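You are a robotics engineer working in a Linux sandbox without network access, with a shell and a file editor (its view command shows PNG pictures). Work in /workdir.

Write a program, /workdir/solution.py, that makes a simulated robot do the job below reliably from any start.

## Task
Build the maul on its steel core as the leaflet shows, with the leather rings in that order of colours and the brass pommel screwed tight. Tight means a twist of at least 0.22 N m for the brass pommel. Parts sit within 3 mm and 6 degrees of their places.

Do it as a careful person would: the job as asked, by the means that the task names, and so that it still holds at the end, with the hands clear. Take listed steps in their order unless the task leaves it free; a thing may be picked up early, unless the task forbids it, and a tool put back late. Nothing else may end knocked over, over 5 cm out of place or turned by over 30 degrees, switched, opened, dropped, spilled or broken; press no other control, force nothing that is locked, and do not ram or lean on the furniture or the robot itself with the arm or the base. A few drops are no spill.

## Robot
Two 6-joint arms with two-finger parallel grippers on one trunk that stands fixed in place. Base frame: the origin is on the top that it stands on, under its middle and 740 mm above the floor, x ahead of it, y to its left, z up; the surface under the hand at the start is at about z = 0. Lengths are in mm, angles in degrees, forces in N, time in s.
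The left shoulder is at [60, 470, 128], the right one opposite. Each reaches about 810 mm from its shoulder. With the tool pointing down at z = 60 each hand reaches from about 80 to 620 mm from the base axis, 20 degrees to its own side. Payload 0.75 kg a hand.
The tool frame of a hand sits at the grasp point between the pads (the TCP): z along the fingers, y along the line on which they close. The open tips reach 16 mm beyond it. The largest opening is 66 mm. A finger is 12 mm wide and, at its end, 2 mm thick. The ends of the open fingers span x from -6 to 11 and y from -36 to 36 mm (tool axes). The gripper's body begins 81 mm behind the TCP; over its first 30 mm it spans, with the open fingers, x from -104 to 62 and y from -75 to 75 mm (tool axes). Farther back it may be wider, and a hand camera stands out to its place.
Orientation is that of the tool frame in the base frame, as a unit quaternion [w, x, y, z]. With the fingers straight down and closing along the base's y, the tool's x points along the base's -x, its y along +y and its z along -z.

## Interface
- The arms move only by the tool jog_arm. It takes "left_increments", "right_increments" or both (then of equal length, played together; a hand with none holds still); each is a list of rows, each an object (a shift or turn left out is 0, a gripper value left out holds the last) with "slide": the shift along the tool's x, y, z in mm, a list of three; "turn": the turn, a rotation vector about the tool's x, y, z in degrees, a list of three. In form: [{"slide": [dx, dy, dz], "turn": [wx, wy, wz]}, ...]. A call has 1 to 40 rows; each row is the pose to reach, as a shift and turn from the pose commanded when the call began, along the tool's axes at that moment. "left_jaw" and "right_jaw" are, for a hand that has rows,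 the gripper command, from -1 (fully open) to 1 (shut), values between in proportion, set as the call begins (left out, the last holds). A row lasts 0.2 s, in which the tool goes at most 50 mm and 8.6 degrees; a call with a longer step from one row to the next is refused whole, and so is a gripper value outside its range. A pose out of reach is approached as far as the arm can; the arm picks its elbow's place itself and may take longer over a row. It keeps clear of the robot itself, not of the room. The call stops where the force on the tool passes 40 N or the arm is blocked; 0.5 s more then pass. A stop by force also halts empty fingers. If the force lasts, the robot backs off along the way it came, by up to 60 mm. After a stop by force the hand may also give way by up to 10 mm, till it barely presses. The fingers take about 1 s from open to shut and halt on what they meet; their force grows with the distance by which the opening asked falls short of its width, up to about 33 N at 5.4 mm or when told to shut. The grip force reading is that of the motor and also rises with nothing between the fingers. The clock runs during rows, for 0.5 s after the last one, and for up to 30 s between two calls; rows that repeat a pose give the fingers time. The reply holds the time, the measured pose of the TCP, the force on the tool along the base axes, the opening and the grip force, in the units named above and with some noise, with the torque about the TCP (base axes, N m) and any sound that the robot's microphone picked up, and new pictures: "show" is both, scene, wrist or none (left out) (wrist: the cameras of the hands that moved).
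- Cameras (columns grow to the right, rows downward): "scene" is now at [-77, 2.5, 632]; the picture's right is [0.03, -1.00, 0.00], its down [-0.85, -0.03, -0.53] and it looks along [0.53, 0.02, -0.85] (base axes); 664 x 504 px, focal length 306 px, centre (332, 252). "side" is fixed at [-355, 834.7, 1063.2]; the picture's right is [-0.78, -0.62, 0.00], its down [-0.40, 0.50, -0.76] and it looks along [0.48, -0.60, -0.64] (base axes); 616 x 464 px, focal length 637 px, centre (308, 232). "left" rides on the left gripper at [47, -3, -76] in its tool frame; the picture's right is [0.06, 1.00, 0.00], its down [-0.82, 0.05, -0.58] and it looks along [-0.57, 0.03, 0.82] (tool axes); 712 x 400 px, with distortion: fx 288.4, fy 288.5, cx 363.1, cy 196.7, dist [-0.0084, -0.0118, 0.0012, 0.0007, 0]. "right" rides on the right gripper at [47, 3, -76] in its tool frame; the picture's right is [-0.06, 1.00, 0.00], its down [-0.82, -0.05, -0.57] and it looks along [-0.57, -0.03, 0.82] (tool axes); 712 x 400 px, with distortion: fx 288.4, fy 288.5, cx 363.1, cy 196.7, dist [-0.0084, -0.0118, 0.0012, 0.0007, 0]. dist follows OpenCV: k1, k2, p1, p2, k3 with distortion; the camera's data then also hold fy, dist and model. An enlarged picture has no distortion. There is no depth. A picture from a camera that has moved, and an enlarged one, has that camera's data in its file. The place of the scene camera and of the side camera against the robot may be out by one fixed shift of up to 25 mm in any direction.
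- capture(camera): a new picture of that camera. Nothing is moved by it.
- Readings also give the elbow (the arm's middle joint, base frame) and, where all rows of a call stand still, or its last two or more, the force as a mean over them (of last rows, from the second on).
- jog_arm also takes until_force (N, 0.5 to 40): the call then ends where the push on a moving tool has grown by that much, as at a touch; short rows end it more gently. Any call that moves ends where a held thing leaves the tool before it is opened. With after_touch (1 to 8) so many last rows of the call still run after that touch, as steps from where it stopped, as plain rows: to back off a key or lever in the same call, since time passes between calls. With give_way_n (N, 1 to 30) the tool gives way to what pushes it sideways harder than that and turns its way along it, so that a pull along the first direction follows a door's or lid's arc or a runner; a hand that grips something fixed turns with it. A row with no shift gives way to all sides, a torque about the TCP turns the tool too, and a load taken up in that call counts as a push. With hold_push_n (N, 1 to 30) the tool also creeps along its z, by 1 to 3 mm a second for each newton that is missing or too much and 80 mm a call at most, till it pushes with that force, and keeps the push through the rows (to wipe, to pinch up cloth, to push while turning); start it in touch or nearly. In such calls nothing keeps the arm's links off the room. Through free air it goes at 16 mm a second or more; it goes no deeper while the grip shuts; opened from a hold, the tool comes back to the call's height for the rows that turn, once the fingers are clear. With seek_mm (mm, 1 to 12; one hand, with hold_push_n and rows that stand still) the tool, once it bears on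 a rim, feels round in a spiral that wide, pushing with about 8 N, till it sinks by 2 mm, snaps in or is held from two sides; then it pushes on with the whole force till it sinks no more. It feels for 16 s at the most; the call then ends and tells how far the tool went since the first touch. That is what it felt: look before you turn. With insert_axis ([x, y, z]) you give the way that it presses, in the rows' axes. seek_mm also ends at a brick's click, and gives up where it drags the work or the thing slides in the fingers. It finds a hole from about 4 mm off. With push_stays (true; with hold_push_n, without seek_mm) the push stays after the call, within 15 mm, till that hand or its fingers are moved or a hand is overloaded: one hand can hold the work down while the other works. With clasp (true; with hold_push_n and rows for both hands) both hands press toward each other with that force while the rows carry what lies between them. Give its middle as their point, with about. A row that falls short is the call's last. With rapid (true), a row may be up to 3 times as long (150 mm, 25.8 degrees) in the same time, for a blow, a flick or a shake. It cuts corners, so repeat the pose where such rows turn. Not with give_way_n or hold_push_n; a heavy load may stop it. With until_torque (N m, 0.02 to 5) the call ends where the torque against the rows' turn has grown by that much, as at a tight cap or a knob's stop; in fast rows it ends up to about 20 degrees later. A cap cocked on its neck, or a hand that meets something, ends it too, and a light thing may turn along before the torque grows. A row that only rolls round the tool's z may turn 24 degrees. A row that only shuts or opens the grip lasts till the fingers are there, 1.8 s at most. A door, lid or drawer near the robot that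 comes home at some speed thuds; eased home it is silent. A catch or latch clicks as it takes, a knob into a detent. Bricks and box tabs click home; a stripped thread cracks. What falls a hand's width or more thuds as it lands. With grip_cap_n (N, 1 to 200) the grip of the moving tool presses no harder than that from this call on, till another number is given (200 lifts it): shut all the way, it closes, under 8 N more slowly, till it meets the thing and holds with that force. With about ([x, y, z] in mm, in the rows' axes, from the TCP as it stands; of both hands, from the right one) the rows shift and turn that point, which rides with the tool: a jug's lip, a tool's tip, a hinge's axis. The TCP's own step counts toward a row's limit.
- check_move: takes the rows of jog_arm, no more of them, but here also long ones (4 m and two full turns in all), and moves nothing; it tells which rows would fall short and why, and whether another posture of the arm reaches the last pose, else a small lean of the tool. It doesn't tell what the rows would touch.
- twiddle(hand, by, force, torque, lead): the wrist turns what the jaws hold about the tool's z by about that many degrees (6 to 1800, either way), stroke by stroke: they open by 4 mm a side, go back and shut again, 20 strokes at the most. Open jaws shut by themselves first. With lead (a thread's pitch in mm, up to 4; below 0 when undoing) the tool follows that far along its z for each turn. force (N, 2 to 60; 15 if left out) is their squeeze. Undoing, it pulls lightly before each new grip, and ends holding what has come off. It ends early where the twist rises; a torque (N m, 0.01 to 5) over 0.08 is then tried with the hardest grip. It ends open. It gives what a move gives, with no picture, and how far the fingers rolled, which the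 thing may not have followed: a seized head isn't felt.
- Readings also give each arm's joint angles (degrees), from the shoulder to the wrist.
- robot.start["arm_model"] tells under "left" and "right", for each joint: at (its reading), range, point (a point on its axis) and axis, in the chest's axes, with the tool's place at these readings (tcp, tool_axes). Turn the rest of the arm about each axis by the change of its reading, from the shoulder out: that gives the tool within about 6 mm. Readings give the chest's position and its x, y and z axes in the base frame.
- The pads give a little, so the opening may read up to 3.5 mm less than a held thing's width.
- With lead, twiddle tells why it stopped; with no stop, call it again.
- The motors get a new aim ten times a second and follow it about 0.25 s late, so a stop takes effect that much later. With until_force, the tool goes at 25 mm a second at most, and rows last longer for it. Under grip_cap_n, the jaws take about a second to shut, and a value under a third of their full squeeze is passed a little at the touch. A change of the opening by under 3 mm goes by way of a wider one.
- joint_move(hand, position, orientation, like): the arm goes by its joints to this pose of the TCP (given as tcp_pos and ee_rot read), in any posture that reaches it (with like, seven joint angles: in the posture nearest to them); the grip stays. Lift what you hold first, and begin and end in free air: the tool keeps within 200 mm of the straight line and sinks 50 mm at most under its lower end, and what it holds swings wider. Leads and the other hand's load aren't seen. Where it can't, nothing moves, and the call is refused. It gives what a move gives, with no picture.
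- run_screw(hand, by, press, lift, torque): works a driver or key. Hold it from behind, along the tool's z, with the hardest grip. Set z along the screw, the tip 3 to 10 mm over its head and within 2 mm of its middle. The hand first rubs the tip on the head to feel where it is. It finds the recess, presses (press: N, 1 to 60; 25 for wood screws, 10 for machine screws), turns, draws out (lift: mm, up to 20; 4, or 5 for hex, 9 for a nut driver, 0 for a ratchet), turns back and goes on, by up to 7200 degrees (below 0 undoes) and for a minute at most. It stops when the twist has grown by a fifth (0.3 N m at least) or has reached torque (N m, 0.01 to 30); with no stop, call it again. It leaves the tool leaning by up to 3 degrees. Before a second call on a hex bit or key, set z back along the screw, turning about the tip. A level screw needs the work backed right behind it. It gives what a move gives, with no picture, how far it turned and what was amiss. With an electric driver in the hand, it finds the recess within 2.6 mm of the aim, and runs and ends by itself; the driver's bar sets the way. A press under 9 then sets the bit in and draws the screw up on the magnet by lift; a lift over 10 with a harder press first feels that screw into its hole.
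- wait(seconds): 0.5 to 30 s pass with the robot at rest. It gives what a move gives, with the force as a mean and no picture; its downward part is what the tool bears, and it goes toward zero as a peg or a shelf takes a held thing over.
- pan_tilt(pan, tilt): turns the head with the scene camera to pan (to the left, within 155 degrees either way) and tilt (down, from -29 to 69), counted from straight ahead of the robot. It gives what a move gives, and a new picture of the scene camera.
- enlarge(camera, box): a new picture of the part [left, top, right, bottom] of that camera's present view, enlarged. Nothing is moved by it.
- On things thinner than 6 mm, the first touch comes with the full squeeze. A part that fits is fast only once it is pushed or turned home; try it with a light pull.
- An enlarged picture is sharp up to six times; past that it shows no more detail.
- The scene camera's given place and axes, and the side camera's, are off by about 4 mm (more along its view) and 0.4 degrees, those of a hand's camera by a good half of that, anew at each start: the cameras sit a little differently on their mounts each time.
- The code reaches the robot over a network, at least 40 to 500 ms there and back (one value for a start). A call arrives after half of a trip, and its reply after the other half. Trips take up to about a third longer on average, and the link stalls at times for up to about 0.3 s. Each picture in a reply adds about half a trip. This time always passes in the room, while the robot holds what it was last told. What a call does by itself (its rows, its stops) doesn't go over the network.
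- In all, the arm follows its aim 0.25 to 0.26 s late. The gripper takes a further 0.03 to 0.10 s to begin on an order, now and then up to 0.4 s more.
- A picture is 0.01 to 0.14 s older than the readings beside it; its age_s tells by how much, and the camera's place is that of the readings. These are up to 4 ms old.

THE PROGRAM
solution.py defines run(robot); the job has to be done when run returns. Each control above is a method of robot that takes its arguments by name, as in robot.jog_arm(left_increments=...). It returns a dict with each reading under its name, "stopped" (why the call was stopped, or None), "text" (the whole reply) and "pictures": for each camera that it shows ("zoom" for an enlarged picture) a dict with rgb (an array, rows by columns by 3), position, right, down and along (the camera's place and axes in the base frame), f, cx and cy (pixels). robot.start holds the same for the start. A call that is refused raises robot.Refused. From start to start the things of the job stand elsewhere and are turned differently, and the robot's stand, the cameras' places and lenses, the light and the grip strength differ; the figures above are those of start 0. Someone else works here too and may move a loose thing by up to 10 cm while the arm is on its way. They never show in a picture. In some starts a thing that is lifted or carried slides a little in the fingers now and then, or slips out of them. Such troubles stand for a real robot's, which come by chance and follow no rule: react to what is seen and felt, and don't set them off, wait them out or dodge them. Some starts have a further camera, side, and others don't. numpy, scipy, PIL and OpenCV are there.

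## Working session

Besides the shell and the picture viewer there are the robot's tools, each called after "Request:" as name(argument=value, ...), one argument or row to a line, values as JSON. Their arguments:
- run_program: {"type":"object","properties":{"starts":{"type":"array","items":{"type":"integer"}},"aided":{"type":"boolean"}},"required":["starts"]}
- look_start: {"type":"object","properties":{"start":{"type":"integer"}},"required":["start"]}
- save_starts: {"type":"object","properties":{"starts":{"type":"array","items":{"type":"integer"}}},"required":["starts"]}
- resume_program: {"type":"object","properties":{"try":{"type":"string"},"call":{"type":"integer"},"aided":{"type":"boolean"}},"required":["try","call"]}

Start 0 reads:
t: 0.0
left_tcp_pos: [396.6, 470.3, 267.0]
left_ee_rot: [-0.004, 0.0, 1.0, 0.0]
left_wrist_force: [1.1, 0.5, 0.7]
left_ft_torque: [0.01, 0.05, -0.04]
left_gripper_width: 66.0
left_finger_force: 0.0
left_joint angles: [-0.1, -3.6, 0.0, 86.8, 0.0, 97.4, -0.1]
left_elbow: [101.0, 470.0, 430.9]
right_tcp_pos: [356.3, -365.2, 271.8]
right_ee_rot: [-0.003, 0.0, 1.0, 0.0]
right_wrist_force: [-0.2, -0.6, 0.6]
right_ft_torque: [-0.03, 0.02, -0.01]
right_gripper_width: 66.0
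right_finger_force: 0.0
right_joint angles: [19.4, -7.8, 0.0, 90.5, 0.1, 97.7, 19.4]
right_elbow: [77.1, -464.0, 433.2]
chest position: [-0.1, 0.0, 128.0]
chest axes: [[1.0, 0.0, 0.0], [0.0, 1.0, 0.0], [0.0, 0.0, 1.0]]
head pan, tilt: [1.7, 57.8]
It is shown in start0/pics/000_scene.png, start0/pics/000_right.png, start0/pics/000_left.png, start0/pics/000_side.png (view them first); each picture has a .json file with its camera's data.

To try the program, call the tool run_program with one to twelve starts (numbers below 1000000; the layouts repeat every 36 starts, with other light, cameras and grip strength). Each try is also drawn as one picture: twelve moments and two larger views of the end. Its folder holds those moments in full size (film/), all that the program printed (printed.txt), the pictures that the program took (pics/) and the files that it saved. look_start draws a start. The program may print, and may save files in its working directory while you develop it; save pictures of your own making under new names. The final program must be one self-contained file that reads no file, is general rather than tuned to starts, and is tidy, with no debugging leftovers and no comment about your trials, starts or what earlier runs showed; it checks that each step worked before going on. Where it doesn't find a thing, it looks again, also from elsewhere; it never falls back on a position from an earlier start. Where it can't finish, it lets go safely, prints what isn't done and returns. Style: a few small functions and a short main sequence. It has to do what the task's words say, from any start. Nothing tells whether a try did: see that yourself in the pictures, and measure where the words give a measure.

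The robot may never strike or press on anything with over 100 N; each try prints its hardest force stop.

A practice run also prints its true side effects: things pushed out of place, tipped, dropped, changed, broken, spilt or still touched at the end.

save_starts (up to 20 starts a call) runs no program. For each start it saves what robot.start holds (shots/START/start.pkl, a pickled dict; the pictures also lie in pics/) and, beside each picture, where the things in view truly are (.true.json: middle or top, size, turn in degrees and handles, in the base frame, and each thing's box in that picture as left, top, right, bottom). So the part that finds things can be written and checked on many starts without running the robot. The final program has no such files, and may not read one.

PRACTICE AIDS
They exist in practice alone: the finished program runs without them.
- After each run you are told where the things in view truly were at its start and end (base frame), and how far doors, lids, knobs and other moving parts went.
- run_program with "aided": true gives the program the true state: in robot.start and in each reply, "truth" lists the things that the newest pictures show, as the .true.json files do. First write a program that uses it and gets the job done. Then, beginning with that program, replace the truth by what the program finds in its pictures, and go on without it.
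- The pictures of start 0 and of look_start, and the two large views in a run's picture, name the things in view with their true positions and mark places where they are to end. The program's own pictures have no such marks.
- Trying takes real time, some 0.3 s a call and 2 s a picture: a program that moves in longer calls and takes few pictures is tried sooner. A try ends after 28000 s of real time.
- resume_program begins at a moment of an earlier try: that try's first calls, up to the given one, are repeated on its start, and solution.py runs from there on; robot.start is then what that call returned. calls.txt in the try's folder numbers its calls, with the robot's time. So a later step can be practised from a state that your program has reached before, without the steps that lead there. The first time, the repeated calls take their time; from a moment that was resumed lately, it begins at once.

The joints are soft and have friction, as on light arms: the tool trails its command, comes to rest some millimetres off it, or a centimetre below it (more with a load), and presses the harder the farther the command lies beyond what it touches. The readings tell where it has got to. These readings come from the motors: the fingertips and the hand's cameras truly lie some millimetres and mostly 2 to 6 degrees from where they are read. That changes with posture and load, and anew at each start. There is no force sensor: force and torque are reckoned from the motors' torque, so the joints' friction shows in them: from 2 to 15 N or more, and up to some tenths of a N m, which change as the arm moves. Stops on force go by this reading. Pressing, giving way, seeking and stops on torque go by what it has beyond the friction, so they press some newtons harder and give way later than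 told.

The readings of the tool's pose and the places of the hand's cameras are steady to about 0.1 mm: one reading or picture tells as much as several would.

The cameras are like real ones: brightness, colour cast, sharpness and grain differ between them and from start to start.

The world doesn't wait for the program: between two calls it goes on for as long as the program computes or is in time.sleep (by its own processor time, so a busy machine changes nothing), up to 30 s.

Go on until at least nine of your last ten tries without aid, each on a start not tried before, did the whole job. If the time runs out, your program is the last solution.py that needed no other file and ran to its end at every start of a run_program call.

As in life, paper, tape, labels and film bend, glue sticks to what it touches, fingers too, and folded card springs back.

```bash
cd /workdir && ls -laR . | head -60 && cat start0/pics/*.json; nproc; free -g
```

```text
.:
total 16
drwxr-xr-x  4 agent agent 4096 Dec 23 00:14 .
drwxr-xr-x 22 root  root  4096 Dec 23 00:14 ..
drwxr-xr-x  2 agent agent 4096 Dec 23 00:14 pics
drwxr-xr-x  3 agent agent 4096 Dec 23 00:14 start0

./pics:
total 8
drwxr-xr-x 2 agent agent 4096 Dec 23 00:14 .
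drwxr-xr-x 4 agent agent 4096 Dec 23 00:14 ..

./start0:
total 12
drwxr-xr-x 3 agent agent 4096 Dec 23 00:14 .
drwxr-xr-x 4 agent agent 4096 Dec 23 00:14 ..
drwxr-xr-x 2 agent agent 4096 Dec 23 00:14 pics

./start0/pics:
total 1608
drwxr-xr-x 2 agent agent   4096 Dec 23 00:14 .
drwxr-xr-x 3 agent agent   4096 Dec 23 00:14 ..
-rw-r--r-- 1 agent agent    275 Jan  1  1970 000_left.json
-rw-r--r-- 1 agent agent 330384 Jan  1  1970 000_left.png
-rw-r--r-- 1 agent agent    277 Jan  1  1970 000_right.json
-rw-r--r-- 1 agent agent 396353 Jan  1  1970 000_right.png
-rw-r--r-- 1 agent agent    192 Jan  1  1970 000_scene.json
-rw-r--r-- 1 agent agent 440311 Jan  1  1970 000_scene.png
-rw-r--r-- 1 agent agent    198 Jan  1  1970 000_side.json
-rw-r--r-- 1 agent agent 447071 Jan  1  1970 000_side.png
{"position": [349.8, 467.0, 343.1], "right": [-0.0597, 0.9983, -0.0015], "down": [0.8213, 0.0499, 0.5682], "along": [0.5673, 0.0327, -0.8229], "f": 288.4, "cx": 363.1, "cy": 196.7, "fy": 288.5, "dist": [-0.0084, -0.0118, 0.0012, 0.0007, 0], "model": "radial", "age_s": 0.101}{"position": [310.0, -361.5, 347.2], "right": [0.0593, 0.9982, -0.0019], "down": [0.8209, -0.0477, 0.5692], "along": [0.5681, -0.0353, -0.8222], "f": 288.4, "cx": 363.1, "cy": 196.7, "fy": 288.5, "dist": [-0.0084, -0.0118, 0.0012, 0.0007, 0], "model": "radial", "age_s": 0.079}{"position": [-77.0, 2.5, 632.0], "right": [0.0301, -0.9995, 0.0], "down": [-0.8458, -0.0254, -0.5329], "along": [0.5327, 0.016, -0.8462], "f": 306.1, "cx": 332.0, "cy": 252.0, "age_s": 0.081}{"position": [-355.0, 834.7, 1063.2], "right": [-0.7811, -0.6244, 0.0], "down": [-0.4026, 0.5036, -0.7644], "along": [0.4773, -0.5971, -0.6448], "f": 637.4, "cx": 308.0, "cy": 232.0, "age_s": 0.079}2
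               total        used        free      shared  buff/cache   available
Mem:               3           0           3           0           0           3
Swap:              0           0           0
```

View /workdir/start0/pics/000_scene.png

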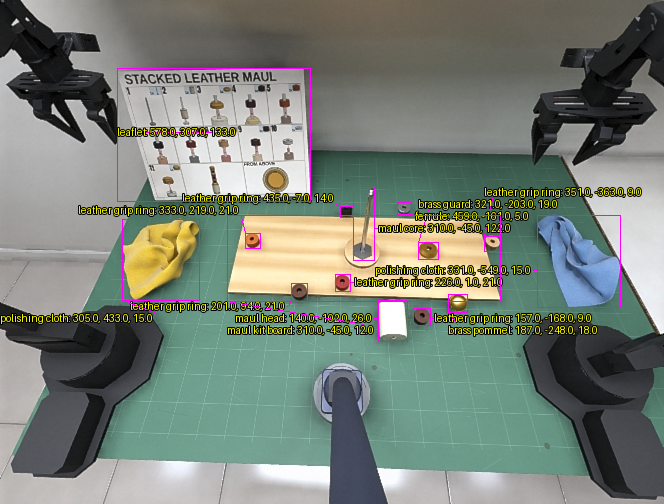

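View /workdir/start0/pics/000_right.png

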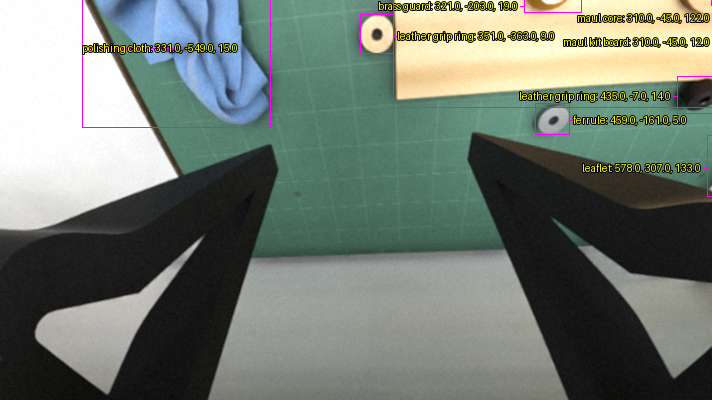

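View /workdir/start0/pics/000_left.png

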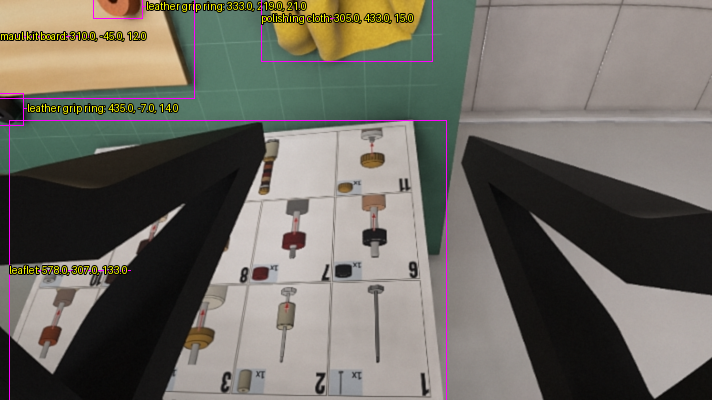

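View /workdir/start0/pics/000_side.png

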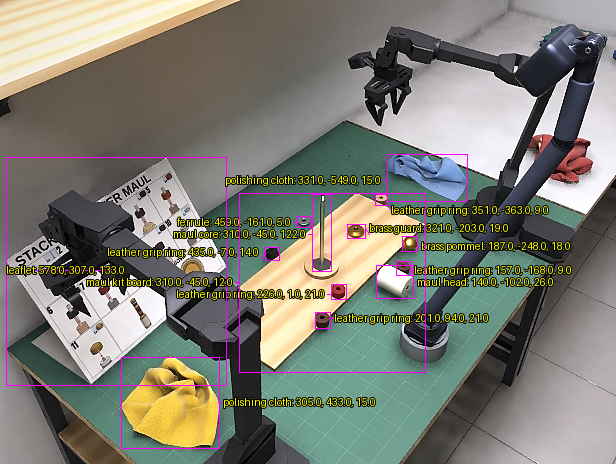

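Request:
save_starts(
  starts=[0,1,2,3,4,5,6,7,8,9,10,11,12,13,14,15,16,17,18,19],
)

```text
shots/0: start.pkl, pics/000_scene.true.json, pics/000_right.true.json, pics/000_left.true.json, pics/000_side.true.json
shots/1: start.pkl, pics/000_scene.true.json, pics/000_right.true.json, pics/000_left.true.json, pics/000_side.true.json
shots/2: start.pkl, pics/000_scene.true.json, pics/000_right.true.json, pics/000_left.true.json, pics/000_side.true.json
shots/3: start.pkl, pics/000_scene.true.json, pics/000_right.true.json, pics/000_left.true.json, pics/000_side.true.json
shots/4: start.pkl, pics/000_scene.true.json, pics/000_right.true.json, pics/000_left.true.json, pics/000_side.true.json
shots/5: start.pkl, pics/000_scene.true.json, pics/000_right.true.json, pics/000_left.true.json, pics/000_side.true.json
shots/6: start.pkl, pics/000_scene.true.json, pics/000_right.true.json, pics/000_left.true.json, pics/000_side.true.json
shots/7: start.pkl, pics/000_scene.true.json, pics/000_right.true.json, pics/000_left.true.json, pics/000_side.true.json
shots/8: start.pkl, pics/000_scene.true.json, pics/000_right.true.json, pics/000_left.true.json, pics/000_side.true.json
shots/9: start.pkl, pics/000_scene.true.json, pics/000_right.true.json, pics/000_left.true.json, pics/000_side.true.json
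shots/10: start.pkl, pics/000_scene.true.json, pics/000_right.true.json, pics/000_left.true.json, pics/000_side.true.json
shots/11: start.pkl, pics/000_scene.true.json, pics/000_right.true.json, pics/000_left.true.json, pics/000_side.true.json
shots/12: start.pkl, pics/000_scene.true.json, pics/000_right.true.json, pics/000_left.true.json, pics/000_side.true.json
shots/13: start.pkl, pics/000_scene.true.json, pics/000_right.true.json, pics/000_left.true.json, pics/000_side.true.json
shots/14: start.pkl, pics/000_scene.true.json, pics/000_right.true.json, pics/000_left.true.json, pics/000_side.true.json
shots/15: start.pkl, pics/000_scene.true.json, pics/000_right.true.json, pics/000_left.true.json, pics/000_side.true.json
shots/16: start.pkl, pics/000_scene.true.json, pics/000_right.true.json, pics/000_left.true.json, pics/000_side.true.json
shots/17: start.pkl, pics/000_scene.true.json, pics/000_right.true.json, pics/000_left.true.json, pics/000_side.true.json
shots/18: start.pkl, pics/000_scene.true.json, pics/000_right.true.json, pics/000_left.true.json, pics/000_side.true.json
shots/19: start.pkl, pics/000_scene.true.json, pics/000_right.true.json, pics/000_left.true.json, pics/000_side.true.json
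```

```bash
cd /workdir && cat > solution.py <<'EOF'
import numpy as np
from PIL import Image
def run(robot):
    s=robot.start
    for k,v in s.items():
        if k!='pictures': print(k, v)
    print(dir(robot))
    r=robot.enlarge(camera='scene', box=[110,60,320,210])
    print(r)
    r=robot.enlarge(camera='scene', box=[110,60,220,143])
    r=robot.enlarge(camera='scene', box=[210,60,320,143])
    r=robot.enlarge(camera='scene', box=[130,120,240,203])
    r=robot.enlarge(camera='scene', box=[210,120,320,203])
    r=robot.enlarge(camera='scene', box=[310,180,420,270])
    r=robot.enlarge(camera='scene', box=[370,270,480,353])
    r=robot.enlarge(camera='scene', box=[390,190,500,273])
    r=robot.enlarge(camera='side', box=[270,190,380,290])
    r=robot.enlarge(camera='side', box=[330,210,440,300])
EOF
```

```text
(no output)
```

Request:
run_program(
  starts=[0],
  aided=true,
)

```text
start 0: the program ran to its end; ended at 3 s after 10 calls; force stops 0; side effects: none; picture: runs/002_start0/film.png
truly, at the start (base frame, mm): maul head middle [140.0, -102.0, 26.0], turned -91.0 degrees; brass guard middle [321.0, -203.0, 19.0], turned 94.0 degrees; leather grip ring middle [157.0, -168.0, 9.0], turned -74.0 degrees; leather grip ring middle [333.0, 219.0, 21.0], turned -163.0 degrees; leather grip ring middle [435.0, -7.0, 14.0], turned 119.0 degrees; leather grip ring middle [226.0, 1.0, 21.0], turned -54.0 degrees; leather grip ring middle [351.0, -363.0, 9.0], turned 60.0 degrees; leather grip ring middle [201.0, 94.0, 21.0], turned -66.0 degrees; ferrule middle [459.0, -161.0, 5.0], turned -111.0 degrees; brass pommel middle [187.0, -248.0, 18.0], turned -77.0 degrees; polishing cloth middle [305.0, 433.0, 15.0], its own corners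 [[346.0, 379.0, 1.0], [384.0, 504.0, 1.0], [378.0, 505.0, 1.0], [206.0, 461.0, 1.0]], 36% lying open; leaflet middle [578.0, 307.0, 133.0], turned -86.0 degrees; polishing cloth middle [331.0, -549.0, 15.0], its own corners [[405.0, -544.0, 1.0], [331.0, -500.0, 8.0], [192.0, -494.0, 1.0], [358.0, -623.0, 1.0]], 32% lying open; maul core middle [310.0, -45.0, 122.0], turned -90.0 degrees; maul kit board middle [310.0, -45.0, 12.0], turned -90.0 degrees
truly, at the end (base frame, mm): maul head middle [140.0, -102.0, 26.0], turned -91.0 degrees; brass guard middle [321.0, -203.0, 19.0], turned 94.0 degrees; leather grip ring middle [157.0, -168.0, 9.0], turned -74.0 degrees; leather grip ring middle [333.0, 219.0, 21.0], turned -163.0 degrees; leather grip ring middle [435.0, -7.0, 14.0], turned 119.0 degrees; leather grip ring middle [226.0, 1.0, 21.0], turned -54.0 degrees; leather grip ring middle [351.0, -363.0, 9.0], turned 60.0 degrees; leather grip ring middle [201.0, 94.0, 21.0], turned -66.0 degrees; ferrule middle [459.0, -161.0, 5.0], turned -111.0 degrees; brass pommel middle [187.0, -248.0, 18.0], turned -77.0 degrees; polishing cloth middle [305.0, 433.0, 15.0], its own corners [[346.0, 379.0, 1.0], [384.0, 504.0, 1.0], [378.0, 505.0, 1.0], [206.0, 461.0, 1.0]], 36% lying open; leaflet middle [578.0, 307.0, 133.0], turned -86.0 degrees; polishing cloth middle [331.0, -549.0, 15.0], its own corners [[405.0, -544.0, 1.0], [331.0, -500.0, 8.0], [192.0, -494.0, 1.0], [358.0, -623.0, 1.0]], 32% lying open; maul core middle [310.0, -45.0, 122.0], turned -90.0 degrees; maul kit board middle [310.0, -45.0, 12.0], turned -90.0 degrees
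.0, 'tilt': 0, 'foot_top_z': [0.0, 10.0]}, {'name': 'brass pommel', 'centre': [187.0, -248.0, 18.0], 'size': [37.0, 36.0, 22.0], 'yaw': -77.0, 'tilt': 28, 'foot_top_z': [-2.0, 38.0]}, {'name': 'polishing cloth', 'centre': [305.0, 433.0, 15.0], 'corners': [[180.0, 455.0, 1.0], [240.0, 378.0, 2.0], [393.0, 380.0, 6.0], [384.0, 504.0, 1.0]], 'top_z': 48.0, 'own_corners': [[346.0, 379.0, 1.0], [384.0, 504.0, 1.0], [378.0, 505.0, 1.0], [206.0, 461.0, 1.0]], 'lies_open': 0.36}, {'name': 'leaflet', 'centre': [578.0, 307.0, 133.0], 'size': [420.0, 193.0, 265.0], 'yaw': -86.0, 'tilt': 0, 'foot_top_z': [0.0, 265.0]}, {'name': 'polishing cloth', 'centre': [331.0, -549.0, 15.0], 'corners': [[192.0, -494.0, 1.0], [210.0, -583.0, 22.0], [429.0, -553.0, 11.0], [415.0, -498.0, 4.0]], 'top_z': 55.0, 'own_corners': [[405.0, -544.0, 1.0], [331.0, -500.0, 8.0], [192.0, -494.0, 1.0], [358.0, -623.0, 1.0]], 'lies_open': 0.32}, {'name': 'maul core', 'centre': [310.0, -45.0, 122.0], 'size': [44.0, 51.0, 219.0], 'yaw': -90.0, 'tilt': 0, 'foot_top_z': [12.0, 231.0]}, {'name': 'maul kit board', 'centre': [310.0, -45.0, 12.0], 'size': [600.0, 220.0, 23.0], 'yaw': -90.0, 'tilt': 0, 'foot_top_z': [0.0, 23.0]}], 'pictures': {'zoom': {'position': array([-77. ,   2.5, 632. ]), 'right': array([ 0.0301, -0.9995,  0.    ]), 'down': array([-0.8458, -0.0254, -0.5329]), 'along': array([ 0.5327,  0.016 , -0.8462]), 'f': 967.8, 'cx': 701.9, 'cy': 621.9, 'age_s': 0.097, 'rgb': array([[[143, 144, 143],
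        [144, 144, 144],
        [150, 150, 149],
        ...,
        [ 86,  84,  77],
        [ 86,  84,  77],
        [ 83,  82,  74]],

       [[151, 151, 150],
        [151, 152, 151],
        [149, 150, 149],
        ...,
        [ 87,  85,  78],
        [ 87,  84,  77],
        [ 88,  85,  78]],

       [[152, 152, 151],
        [151, 152, 150],
        [151, 152, 150],
        ...,
        [ 86,  84,  78],
        [ 85,  83,  75],
        [ 85,  84,  76]],

       ...,

       [[157, 157, 156],
        [156, 156, 155],
        [158, 157, 157],
        ...,
        [ 93, 137, 119],
        [ 92, 138, 119],
        [ 92, 138, 119]],

       [[157, 157, 156],
        [156, 155, 155],
        [155, 155, 154],
        ...,
        [ 92, 137, 119],
        [ 91, 137, 119],
        [ 91, 137, 118]],

       [[154, 156, 154],
        [156, 155, 155],
        [156, 154, 154],
        ...,
        [ 92, 138, 118],
        [ 92, 138, 120],
        [ 92, 138, 120]]], shape=(504, 664, 3), dtype=uint8)}}}
```

```bash
cd /workdir && ls -R runs | head -50; cat runs/002_start0/printed.txt | head -60 | cut -c1-5000; cat runs/002_start0/calls.txt; cat shots/0/pics/000_scene.true.json
```

```text
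runs:
002_start0

runs/002_start0:
calls.txt
film
film.png
pics
printed.txt
solution.py

runs/002_start0/film:
00_0s.png
01_0s.png
02_0s.png
03_0s.png
04_0s.png
05_0s.png
06_3s.png
07_3s.png
08_3s.png
09_3s.png
10_3s.png
11_3s.png

runs/002_start0/pics:
000_left.json
000_left.png
000_right.json
000_right.png
000_scene.json
000_scene.png
000_side.json
000_side.png
001_zoom.json
001_zoom.png
002_zoom.json
002_zoom.png
003_zoom.json
003_zoom.png
004_zoom.json
004_zoom.png
005_zoom.json
005_zoom.png
006_zoom.json
006_zoom.png
007_zoom.json
007_zoom.png
008_zoom.json
008_zoom.png
stopped None
text t: 0.0
left_tcp_pos: [396.6, 470.3, 267.0]
left_ee_rot: [-0.004, 0.0, 1.0, 0.0]
left_wrist_force: [1.1, 0.5, 0.7]
left_ft_torque: [0.01, 0.05, -0.04]
left_gripper_width: 66.0
left_finger_force: 0.0
left_joint angles: [-0.1, -3.6, 0.0, 86.8, 0.0, 97.4, -0.1]
left_elbow: [101.0, 470.0, 430.9]
right_tcp_pos: [356.3, -365.2, 271.8]
right_ee_rot: [-0.003, 0.0, 1.0, 0.0]
right_wrist_force: [-0.2, -0.6, 0.6]
right_ft_torque: [-0.03, 0.02, -0.01]
right_gripper_width: 66.0
right_finger_force: 0.0
right_joint angles: [19.4, -7.8, 0.0, 90.5, 0.1, 97.7, 19.4]
right_elbow: [77.1, -464.0, 433.2]
chest position: [-0.1, 0.0, 128.0]
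chest axes: [[1.0, 0.0, 0.0], [0.0, 1.0, 0.0], [0.0, 0.0, 1.0]]
head pan, tilt: [1.7, 57.8]
t 0.0
left_tcp_pos [396.6, 470.3, 267.0]
left_ee_rot [-0.004, 0.0, 1.0, 0.0]
left_wrist_force [1.1, 0.5, 0.7]
left_ft_torque [0.01, 0.05, -0.04]
left_gripper_width 66.0
left_finger_force 0.0
left_joint angles [-0.1, -3.6, 0.0, 86.8, 0.0, 97.4, -0.1]
left_elbow [101.0, 470.0, 430.9]
right_tcp_pos [356.3, -365.2, 271.8]
right_ee_rot [-0.003, 0.0, 1.0, 0.0]
right_wrist_force [-0.2, -0.6, 0.6]
right_ft_torque [-0.03, 0.02, -0.01]
right_gripper_width 66.0
right_finger_force 0.0
right_joint angles [19.4, -7.8, 0.0, 90.5, 0.1, 97.7, 19.4]
right_elbow [77.1, -464.0, 433.2]
chest position [-0.1, 0.0, 128.0]
chest axes [[1.0, 0.0, 0.0], [0.0, 1.0, 0.0], [0.0, 0.0, 1.0]]
head pan, tilt [1.7, 57.8]
truth [{'name': 'maul head', 'centre': [140.0, -102.0, 26.0], 'size': [54.0, 53.0, 70.0], 'yaw': -91.0, 'tilt': 90, 'foot_top_z': [0.0, 53.0]}, {'name': 'brass guard', 'centre': [321.0, -203.0, 19.0], 'size': [44.0, 42.0, 14.0], 'yaw': 94.0, 'tilt': 0, 'foot_top_z': [12.0, 26.0]}, {'name': 'leather grip ring', 'centre': [157.0, -168.0, 9.0], 'size': [33.0, 31.0, 17.0], 'yaw': -74.0, 'tilt': 0, 'foot_top_z': [0.0, 17.0]}, {'name': 'leather grip ring', 'centre': [333.0, 219.0, 21.0], 'size': [33.0, 31.0, 17.0], 'yaw': -163.0, 'tilt': 0, 'foot_top_z': [12.0, 29.0]}, {'name': 'leather grip ring', 'centre': [435.0, -7.0, 14.0], 'size': [33.0, 31.0, 17.0], 'yaw': 119.0, 'tilt': 25, 'foot_top_z': [-2.0, 31.0]}, {'name': 'leather grip ring', 'centre': [226.0, 1.0, 21.0], 'size': [33.0, 31.0, 17.0], 'yaw': -54.0, 'tilt': 0, 'foot_top_z': [12.0, 29.0]}, {'name': 'leather grip ring', 'centre': [351.0, -363.0, 9.0], 'size': [33.0, 31.0, 17.0], 'yaw': 60.0, 'tilt': 0, 'foot_top_z': [0.0, 17.0]}, {'name': 'leather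 grip ring', 'centre': [201.0, 94.0, 21.0], 'size': [33.0, 31.0, 17.0], 'yaw': -66.0, 'tilt': 0, 'foot_top_z': [12.0, 29.0]}, {'name': 'ferrule', 'centre': [459.0, -161.0, 5.0], 'size': [34.0, 33.0, 10.0], 'yaw': -111.0, 'tilt': 0, 'foot_top_z': [0.0, 10.0]}, {'name': 'brass pommel', 'centre': [187.0, -248.0, 18.0], 'size': [37.0, 36.0, 22.0], 'yaw': -77.0, 'tilt': 28, 'foot_top_z': [-2.0, 38.0]}, {'name': 'polishing cloth', 'centre': [305.0, 433.0, 15.0], 'corners': [[180.0, 455.0, 1.0], [240.0, 378.0, 2.0], [393.0, 380.0, 6.0], [384.0, 504.0, 1.0]], 'top_z': 48.0, 'own_corners': [[346.0, 379.0, 1.0], [384.0, 504.0, 1.0], [378.0, 505.0, 1.0], [206.0, 461.0, 1.0]], 'lies_open': 0.36}, {'name': 'leaflet', 'centre': [578.0, 307.0, 133.0], 'size': [420.0, 193.0, 265.0], 'yaw': -86.0, 'tilt': 0, 'foot_top_z': [0.0, 265.0]}, {'name': 'polishing cloth', 'centre': [331.0, -549.0, 15.0], 'corners': [[192.0, -494.0, 1.0], [210.0, -583.0, 22.0], [429.0, -553.0, 11.0], [415.0, -498.0, 4.0]], 'top_z': 55.0, 'own_corners': [[405.0, -544.0, 1.0], [331.0, -500.0, 8.0], [192.0, -494.0, 1.0], [358.0, -623.0, 1.0]], 'lies_open': 0.32}, {'name': 'maul core', 'centre': [310.0, -45.0, 122.0], 'size': [44.0, 51.0, 219.0], 'yaw': -90.0, 'tilt': 0, 'foot_top_z': [12.0, 231.0]}, {'name': 'maul kit board', 'centre': [310.0, -45.0, 12.0], 'size': [600.0, 220.0, 23.0], 'yaw': -90.0, 'tilt': 0, 'foot_top_z': [0.0, 23.0]}]
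arm_model {'left': {'at': [-0.06, -3.6, 0.0, 86.77, 0.03, 97.35, -0.14], 'range': [[-175.0, 175.0], [-104.0, 70.0], [0.0, 0.0], [2.0, 178.0], [-175.0, 175.0], [-105.0, 126.0], [-175.0, 175.0]], 'point': [[60.0, 470.0, -48.0], [60.0, 470.0, 0.0], [60.0, 470.0, 0.0], [100.6, 470.0, 303.2], [299.2, 470.2, 327.0], [398.5, 470.4, 338.8], [397.5, 470.3, 234.1]], 'axis': [[0.0, 0.0, -1.0], [-0.001, 1.0, 0.0], [0.0, 0.0, 0.0], [-0.001, 1.0, 0.0], [-0.9929, -0.001, -0.1189], [-0.001, 1.0, -0.0005], [0.0092, 0.0005, 1.0]], 'slides': [False, False, False, False, False, False, False], 'tcp': [396.7, 470.3, 139.1], 'tool_axes': [[-1.0, 0.0007, 0.0084], [0.0007, 1.0, -0.0005], [-0.0084, -0.0005, -1.0]]}, 'right': {'at': [19.4, -7.82, 0.0, 90.53, 0.15, 97.74, 19.38], 'range': [[-175.0, 175.0], [-104.0, 70.0], [0.0, 0.0], [2.0, 178.0], [-175.0, 175.0], [-105.0, 126.0], [-175.0, 175.0]], 'point': [[60.0, -470.0, -48.0], [60.0, -470.0, 0.0], [60.0, -470.0, 0.0], [77.1, -464.0, 305.3], [264.3, -398.1, 330.7], [357.8, -365.1, 343.4], [357.0, -365.1, 238.7]], 'axis': [[0.0, 0.0, 1.0], [-0.3322, 0.9432, 0.0], [0.0, 0.0, 0.0], [-0.3322, 0.9432, 0.0], [0.9356, 0.3295, 0.1269], [-0.3325, 0.9431, 0.0025], [-0.0083, -0.0002, -1.0]], 'slides': [False, False, False, False, False, False, False], 'tcp': [356.2, -365.2, 143.7], 'tool_axes': [[-1.0, 0.0001, 0.0075], [0.0, 1.0, -0.0002], [-0.0075, -0.0002, -1.0]]}}
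['Refused', '__class__', '__delattr__', '__dict__', '__dir__', '__doc__', '__eq__', '__firstlineno__', '__format__', '__ge__', '__getattr__', '__getattribute__', '__getstate__', '__gt__', '__hash__', '__init__', '__init_subclass__', '__le__', '__lt__', '__module__', '__ne__', '__new__', '__reduce__', '__reduce_ex__', '__repr__', '__setattr__', '__sizeof__', '__static_attributes__', '__str__', '__subclasshook__', '__weakref__', '_answer', '_n', 'start']
{'stopped': None, 'text': '3.16 times; it has an f, cx and cy of its own', '3.16 times; it has an f, cx and cy of its own': '', 'truth': [{'name': 'maul head', 'centre': [140.0, -102.0, 26.0], 'size': [54.0, 53.0, 70.0], 'yaw': -91.0, 'tilt': 90, 'foot_top_z': [0.0, 53.0]}, {'name': 'brass guard', 'centre': [321.0, -203.0, 19.0], 'size': [44.0, 42.0, 14.0], 'yaw': 94.0, 'tilt': 0, 'foot_top_z': [12.0, 26.0]}, {'name': 'leather grip ring', 'centre': [157.0, -168.0, 9.0], 'size': [33.0, 31.0, 17.0], 'yaw': -74.0, 'tilt': 0, 'foot_top_z': [0.0, 17.0]}, {'name': 'leather grip ring', 'centre': [333.0, 219.0, 21.0], 'size': [33.0, 31.0, 17.0], 'yaw': -163.0, 'tilt': 0, 'foot_top_z': [12.0, 29.0]}, {'name': 'leather grip ring', 'centre': [435.0, -7.0, 14.0], 'size': [33.0, 31.0, 17.0], 'yaw': 119.0, 'tilt': 25, 'foot_top_z': [-2.0, 31.0]}, {'name': 'leather grip ring', 'centre': [226.0, 1.0, 21.0], 'size': [33.0, 31.0, 17.0], 'yaw': -54.0, 'tilt': 0, 'foot_top_z': [12.0, 29.0]}, {'name': 'leather grip ring', 'centre': [351.0, -363.0, 9.0], 'size': [33.0, 31.0, 17.0], 'yaw': 60.0, 'tilt': 0, 'foot_top_z': [0.0, 17.0]}, {'name': 'leather grip ring', 'centre': [201.0, 94.0, 21.0], 'size': [33.0, 31.0, 17.0], 'yaw': -66.0, 'tilt': 0, 'foot_top_z': [12.0, 29.0]}, {'name': 'ferrule', 'centre': [459.0, -161.0, 5.0], 'size': [34.0, 33.0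, 10.0], 'yaw': -111.0, 'tilt': 0, 'foot_top_z': [0.0, 10.0]}, {'name': 'brass pommel', 'centre': [187.0, -248.0, 18.0], 'size': [37.0, 36.0, 22.0], 'yaw': -77.0, 'tilt': 28, 'foot_top_z': [-2.0, 38.0]}, {'name': 'polishing cloth', 'centre': [305.0, 433.0, 15.0], 'corners': [[180.0, 455.0, 1.0], [240.0, 378.0, 2.0], [393.0, 380.0, 6.0], [384.0, 504.0, 1.0]], 'top_z': 48.0, 'own_corners': [[346.0, 379.0, 1.0], [384.0, 504.0, 1.0], [378.0, 505.0, 1.0], [206.0, 461.0, 1.0]], 'lies_open': 0.36}, {'name': 'leaflet', 'centre': [578.0, 307.0, 133.0], 'size': [420.0, 193.0, 265.0], 'yaw': -86.0, 'tilt': 0, 'foot_top_z': [0.0, 265.0]}, {'name': 'polishing cloth', 'centre': [331.0, -549.0, 15.0], 'corners': [[192.0, -494.0, 1.0], [210.0, -583.0, 22.0], [429.0, -553.0, 11.0], [415.0, -498.0, 4.0]], 'top_z': 55.0, 'own_corners': [[405.0, -544.0, 1.0], [331.0, -500.0, 8.0], [192.0, -494.0, 1.0], [358.0, -623.0, 1.0]], 'lies_open': 0.32}, {'name': 'maul core', 'centre': [310.0, -45.0, 122.0], 'size': [44.0, 51.0, 219.0], 'yaw': -90.0, 'tilt': 0, 'foot_top_z': [12.0, 231.0]}, {'name': 'maul kit board', 'centre': [310.0, -45.0, 12.0], 'size': [600.0, 220.0, 23.0], 'yaw': -90.0, 'tilt': 0, 'foot_top_z': [0.0, 23.0]}], 'pictures': {'zoom': {'position': array([-77. ,   2.5, 632. ]), 'right': array([ 0.0301, -0.9995,  0.    ]), 'down': array([-0.8458, -0.0254, -0.5329]), 'along': array([ 0.5327,  0.016 , -0.8462]), 'f': 967.8, 'cx': 701.9, 'cy': 621.9, 'age_s': 0.097, 'rgb': array([[[143, 144, 143],
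        [144, 144, 144],
        [150, 150, 149],
        ...,
        [ 86,  84,  77],
        [ 86,  84,  77],
        [ 83,  82,  74]],

       [[151, 151, 150],
        [151, 152, 151],
        [149, 150, 149],
        ...,
        [ 87,  85,  78],
        [ 87,  84,  77],
        [ 88,  85,  78]],

1 0.1 s enlarge
2 0.4 s enlarge
3 0.6 s enlarge
4 0.9 s enlarge
5 1.1 s enlarge
6 1.4 s enlarge
7 1.6 s enlarge
8 1.9 s enlarge
9 2.1 s enlarge
10 2.4 s enlarge
{"time_s": 0.0, "things": [{"name": "maul head", "centre": [140.0, -102.0, 26.0], "size": [54.0, 53.0, 70.0], "yaw": -91.0, "tilt": 90, "foot_top_z": [0.0, 53.0], "box": [378, 300, 407, 341]}, {"name": "brass guard", "centre": [321.0, -203.0, 19.0], "size": [44.0, 42.0, 14.0], "yaw": 94.0, "tilt": 0, "foot_top_z": [12.0, 26.0], "box": [418, 242, 438, 259]}, {"name": "leather grip ring", "centre": [157.0, -168.0, 9.0], "size": [33.0, 31.0, 17.0], "yaw": -74.0, "tilt": 0, "foot_top_z": [0.0, 17.0], "box": [413, 308, 430, 325]}, {"name": "leather grip ring", "centre": [333.0, 219.0, 21.0], "size": [33.0, 31.0, 17.0], "yaw": -163.0, "tilt": 0, "foot_top_z": [12.0, 29.0], "box": [245, 233, 260, 248]}, {"name": "leather grip ring", "centre": [435.0, -7.0, 14.0], "size": [33.0, 31.0, 17.0], "yaw": 119.0, "tilt": 25, "foot_top_z": [-2.0, 31.0], "box": [340, 206, 353, 217]}, {"name": "leather grip ring", "centre": [226.0, 1.0, 21.0], "size": [33.0, 31.0, 17.0], "yaw": -54.0, "tilt": 0, "foot_top_z": [12.0, 29.0], "box": [335, 274, 350, 291]}, {"name": "leather grip ring", "centre": [351.0, -363.0, 9.0], "size": [33.0, 31.0, 17.0], "yaw": 60.0, "tilt": 0, "foot_top_z": [0.0, 17.0], "box": [484, 236, 500, 251]}, {"name": "leather grip ring", "centre": [201.0, 94.0, 21.0], "size": [33.0, 31.0, 17.0], "yaw": -66.0, "tilt": 0,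 "foot_top_z": [12.0, 29.0], "box": [291, 283, 307, 301]}, {"name": "ferrule", "centre": [459.0, -161.0, 5.0], "size": [34.0, 33.0, 10.0], "yaw": -111.0, "tilt": 0, "foot_top_z": [0.0, 10.0], "box": [397, 202, 411, 214]}, {"name": "brass pommel", "centre": [187.0, -248.0, 18.0], "size": [37.0, 36.0, 22.0], "yaw": -77.0, "tilt": 28, "foot_top_z": [-2.0, 38.0], "box": [448, 294, 467, 312]}, {"name": "polishing cloth", "centre": [305.0, 433.0, 15.0], "corners": [[180.0, 455.0, 1.0], [240.0, 378.0, 2.0], [393.0, 380.0, 6.0], [384.0, 504.0, 1.0]], "top_z": 48.0, "own_corners": [[346.0, 379.0, 1.0], [384.0, 504.0, 1.0], [378.0, 505.0, 1.0], [206.0, 461.0, 1.0]], "lies_open": 0.36, "box": [122, 219, 199, 300]}, {"name": "leaflet", "centre": [578.0, 307.0, 133.0], "size": [420.0, 193.0, 265.0], "yaw": -86.0, "tilt": 0, "foot_top_z": [0.0, 265.0], "box": [117, 68, 310, 201]}, {"name": "polishing cloth", "centre": [331.0, -549.0, 15.0], "corners": [[192.0, -494.0, 1.0], [210.0, -583.0, 22.0], [429.0, -553.0, 11.0], [415.0, -498.0, 4.0]], "top_z": 55.0, "own_corners": [[405.0, -544.0, 1.0], [331.0, -500.0, 8.0], [192.0, -494.0, 1.0], [358.0, -623.0, 1.0]], "lies_open": 0.32, "box": [537, 215, 620, 307]}, {"name": "maul core", "centre": [310.0, -45.0, 122.0], "size": [44.0, 51.0, 219.0], "yaw": -90.0, "tilt": 0, "foot_top_z": [12.0, 231.0], "box": [353, 187, 374, 260]}, {"name": "maul kit board", "centre": [310.0, -45.0, 12.0], "size": [600.0, 220.0, 23.0], "yaw": -90.0, "tilt": 0, "foot_top_z": [0.0, 23.0], "box": [227, 215, 500, 301]}]}
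```

View /workdir/runs/002_start0/film.png

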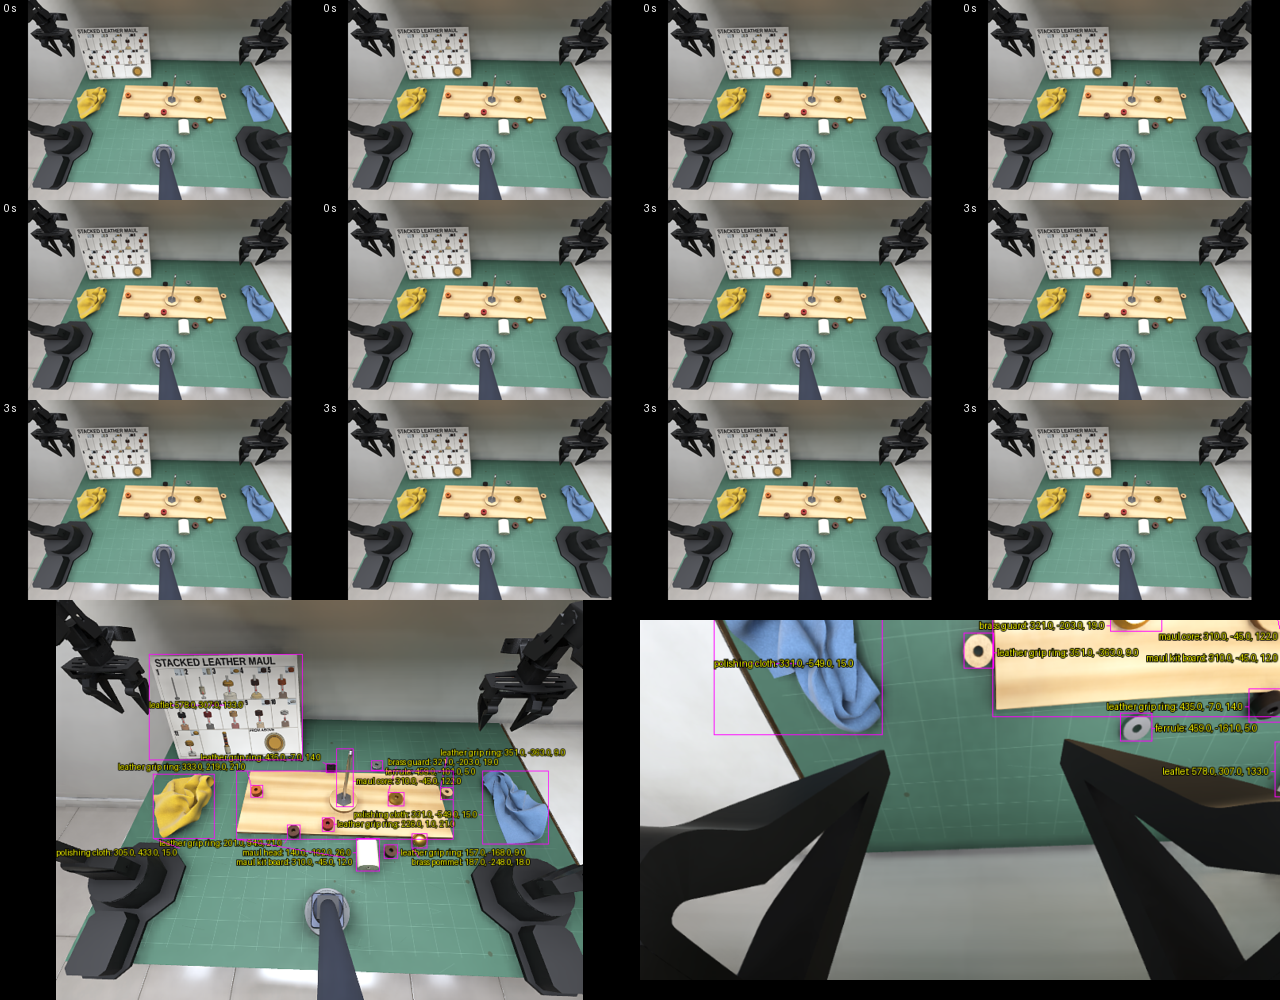

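```bash
cd /workdir && mkdir -p dev tmp && cat > dev/mont.py <<'EOF'
import sys
from PIL import Image, ImageDraw
def mont(files, out, cols=2, scale=1.0, label=True):
    ims=[f if isinstance(f,Image.Image) else Image.open(f).convert('RGB') for f in files]
    ims=[i.resize((int(i.width*scale),int(i.height*scale)),Image.LANCZOS) for i in ims]
    w=max(i.width for i in ims); h=max(i.height for i in ims)
    rows=(len(ims)+cols-1)//cols
    M=Image.new('RGB',(w*cols,h*rows))
    d=ImageDraw.Draw(M)
    for k,i in enumerate(ims):
        M.paste(i,((k%cols)*w,(k//cols)*h))
        if label and isinstance(files[k],str): d.text(((k%cols)*w+2,(k//cols)*h+2),files[k][-34:],fill=(255,0,255))
    M.save(out)
if __name__=='__main__':
    mont(sys.argv[4:],sys.argv[1],int(sys.argv[2]),float(sys.argv[3]))
EOF
P=runs/002_start0/pics
python3 dev/mont.py tmp/a.png 2 1 $P/002_zoom.png $P/003_zoom.png $P/004_zoom.png $P/005_zoom.png
python3 dev/mont.py tmp/b.png 2 1 $P/006_zoom.png $P/007_zoom.png $P/008_zoom.png $P/009_zoom.png $P/010_zoom.png $P/001_zoom.png
```

```text
(no output)
```

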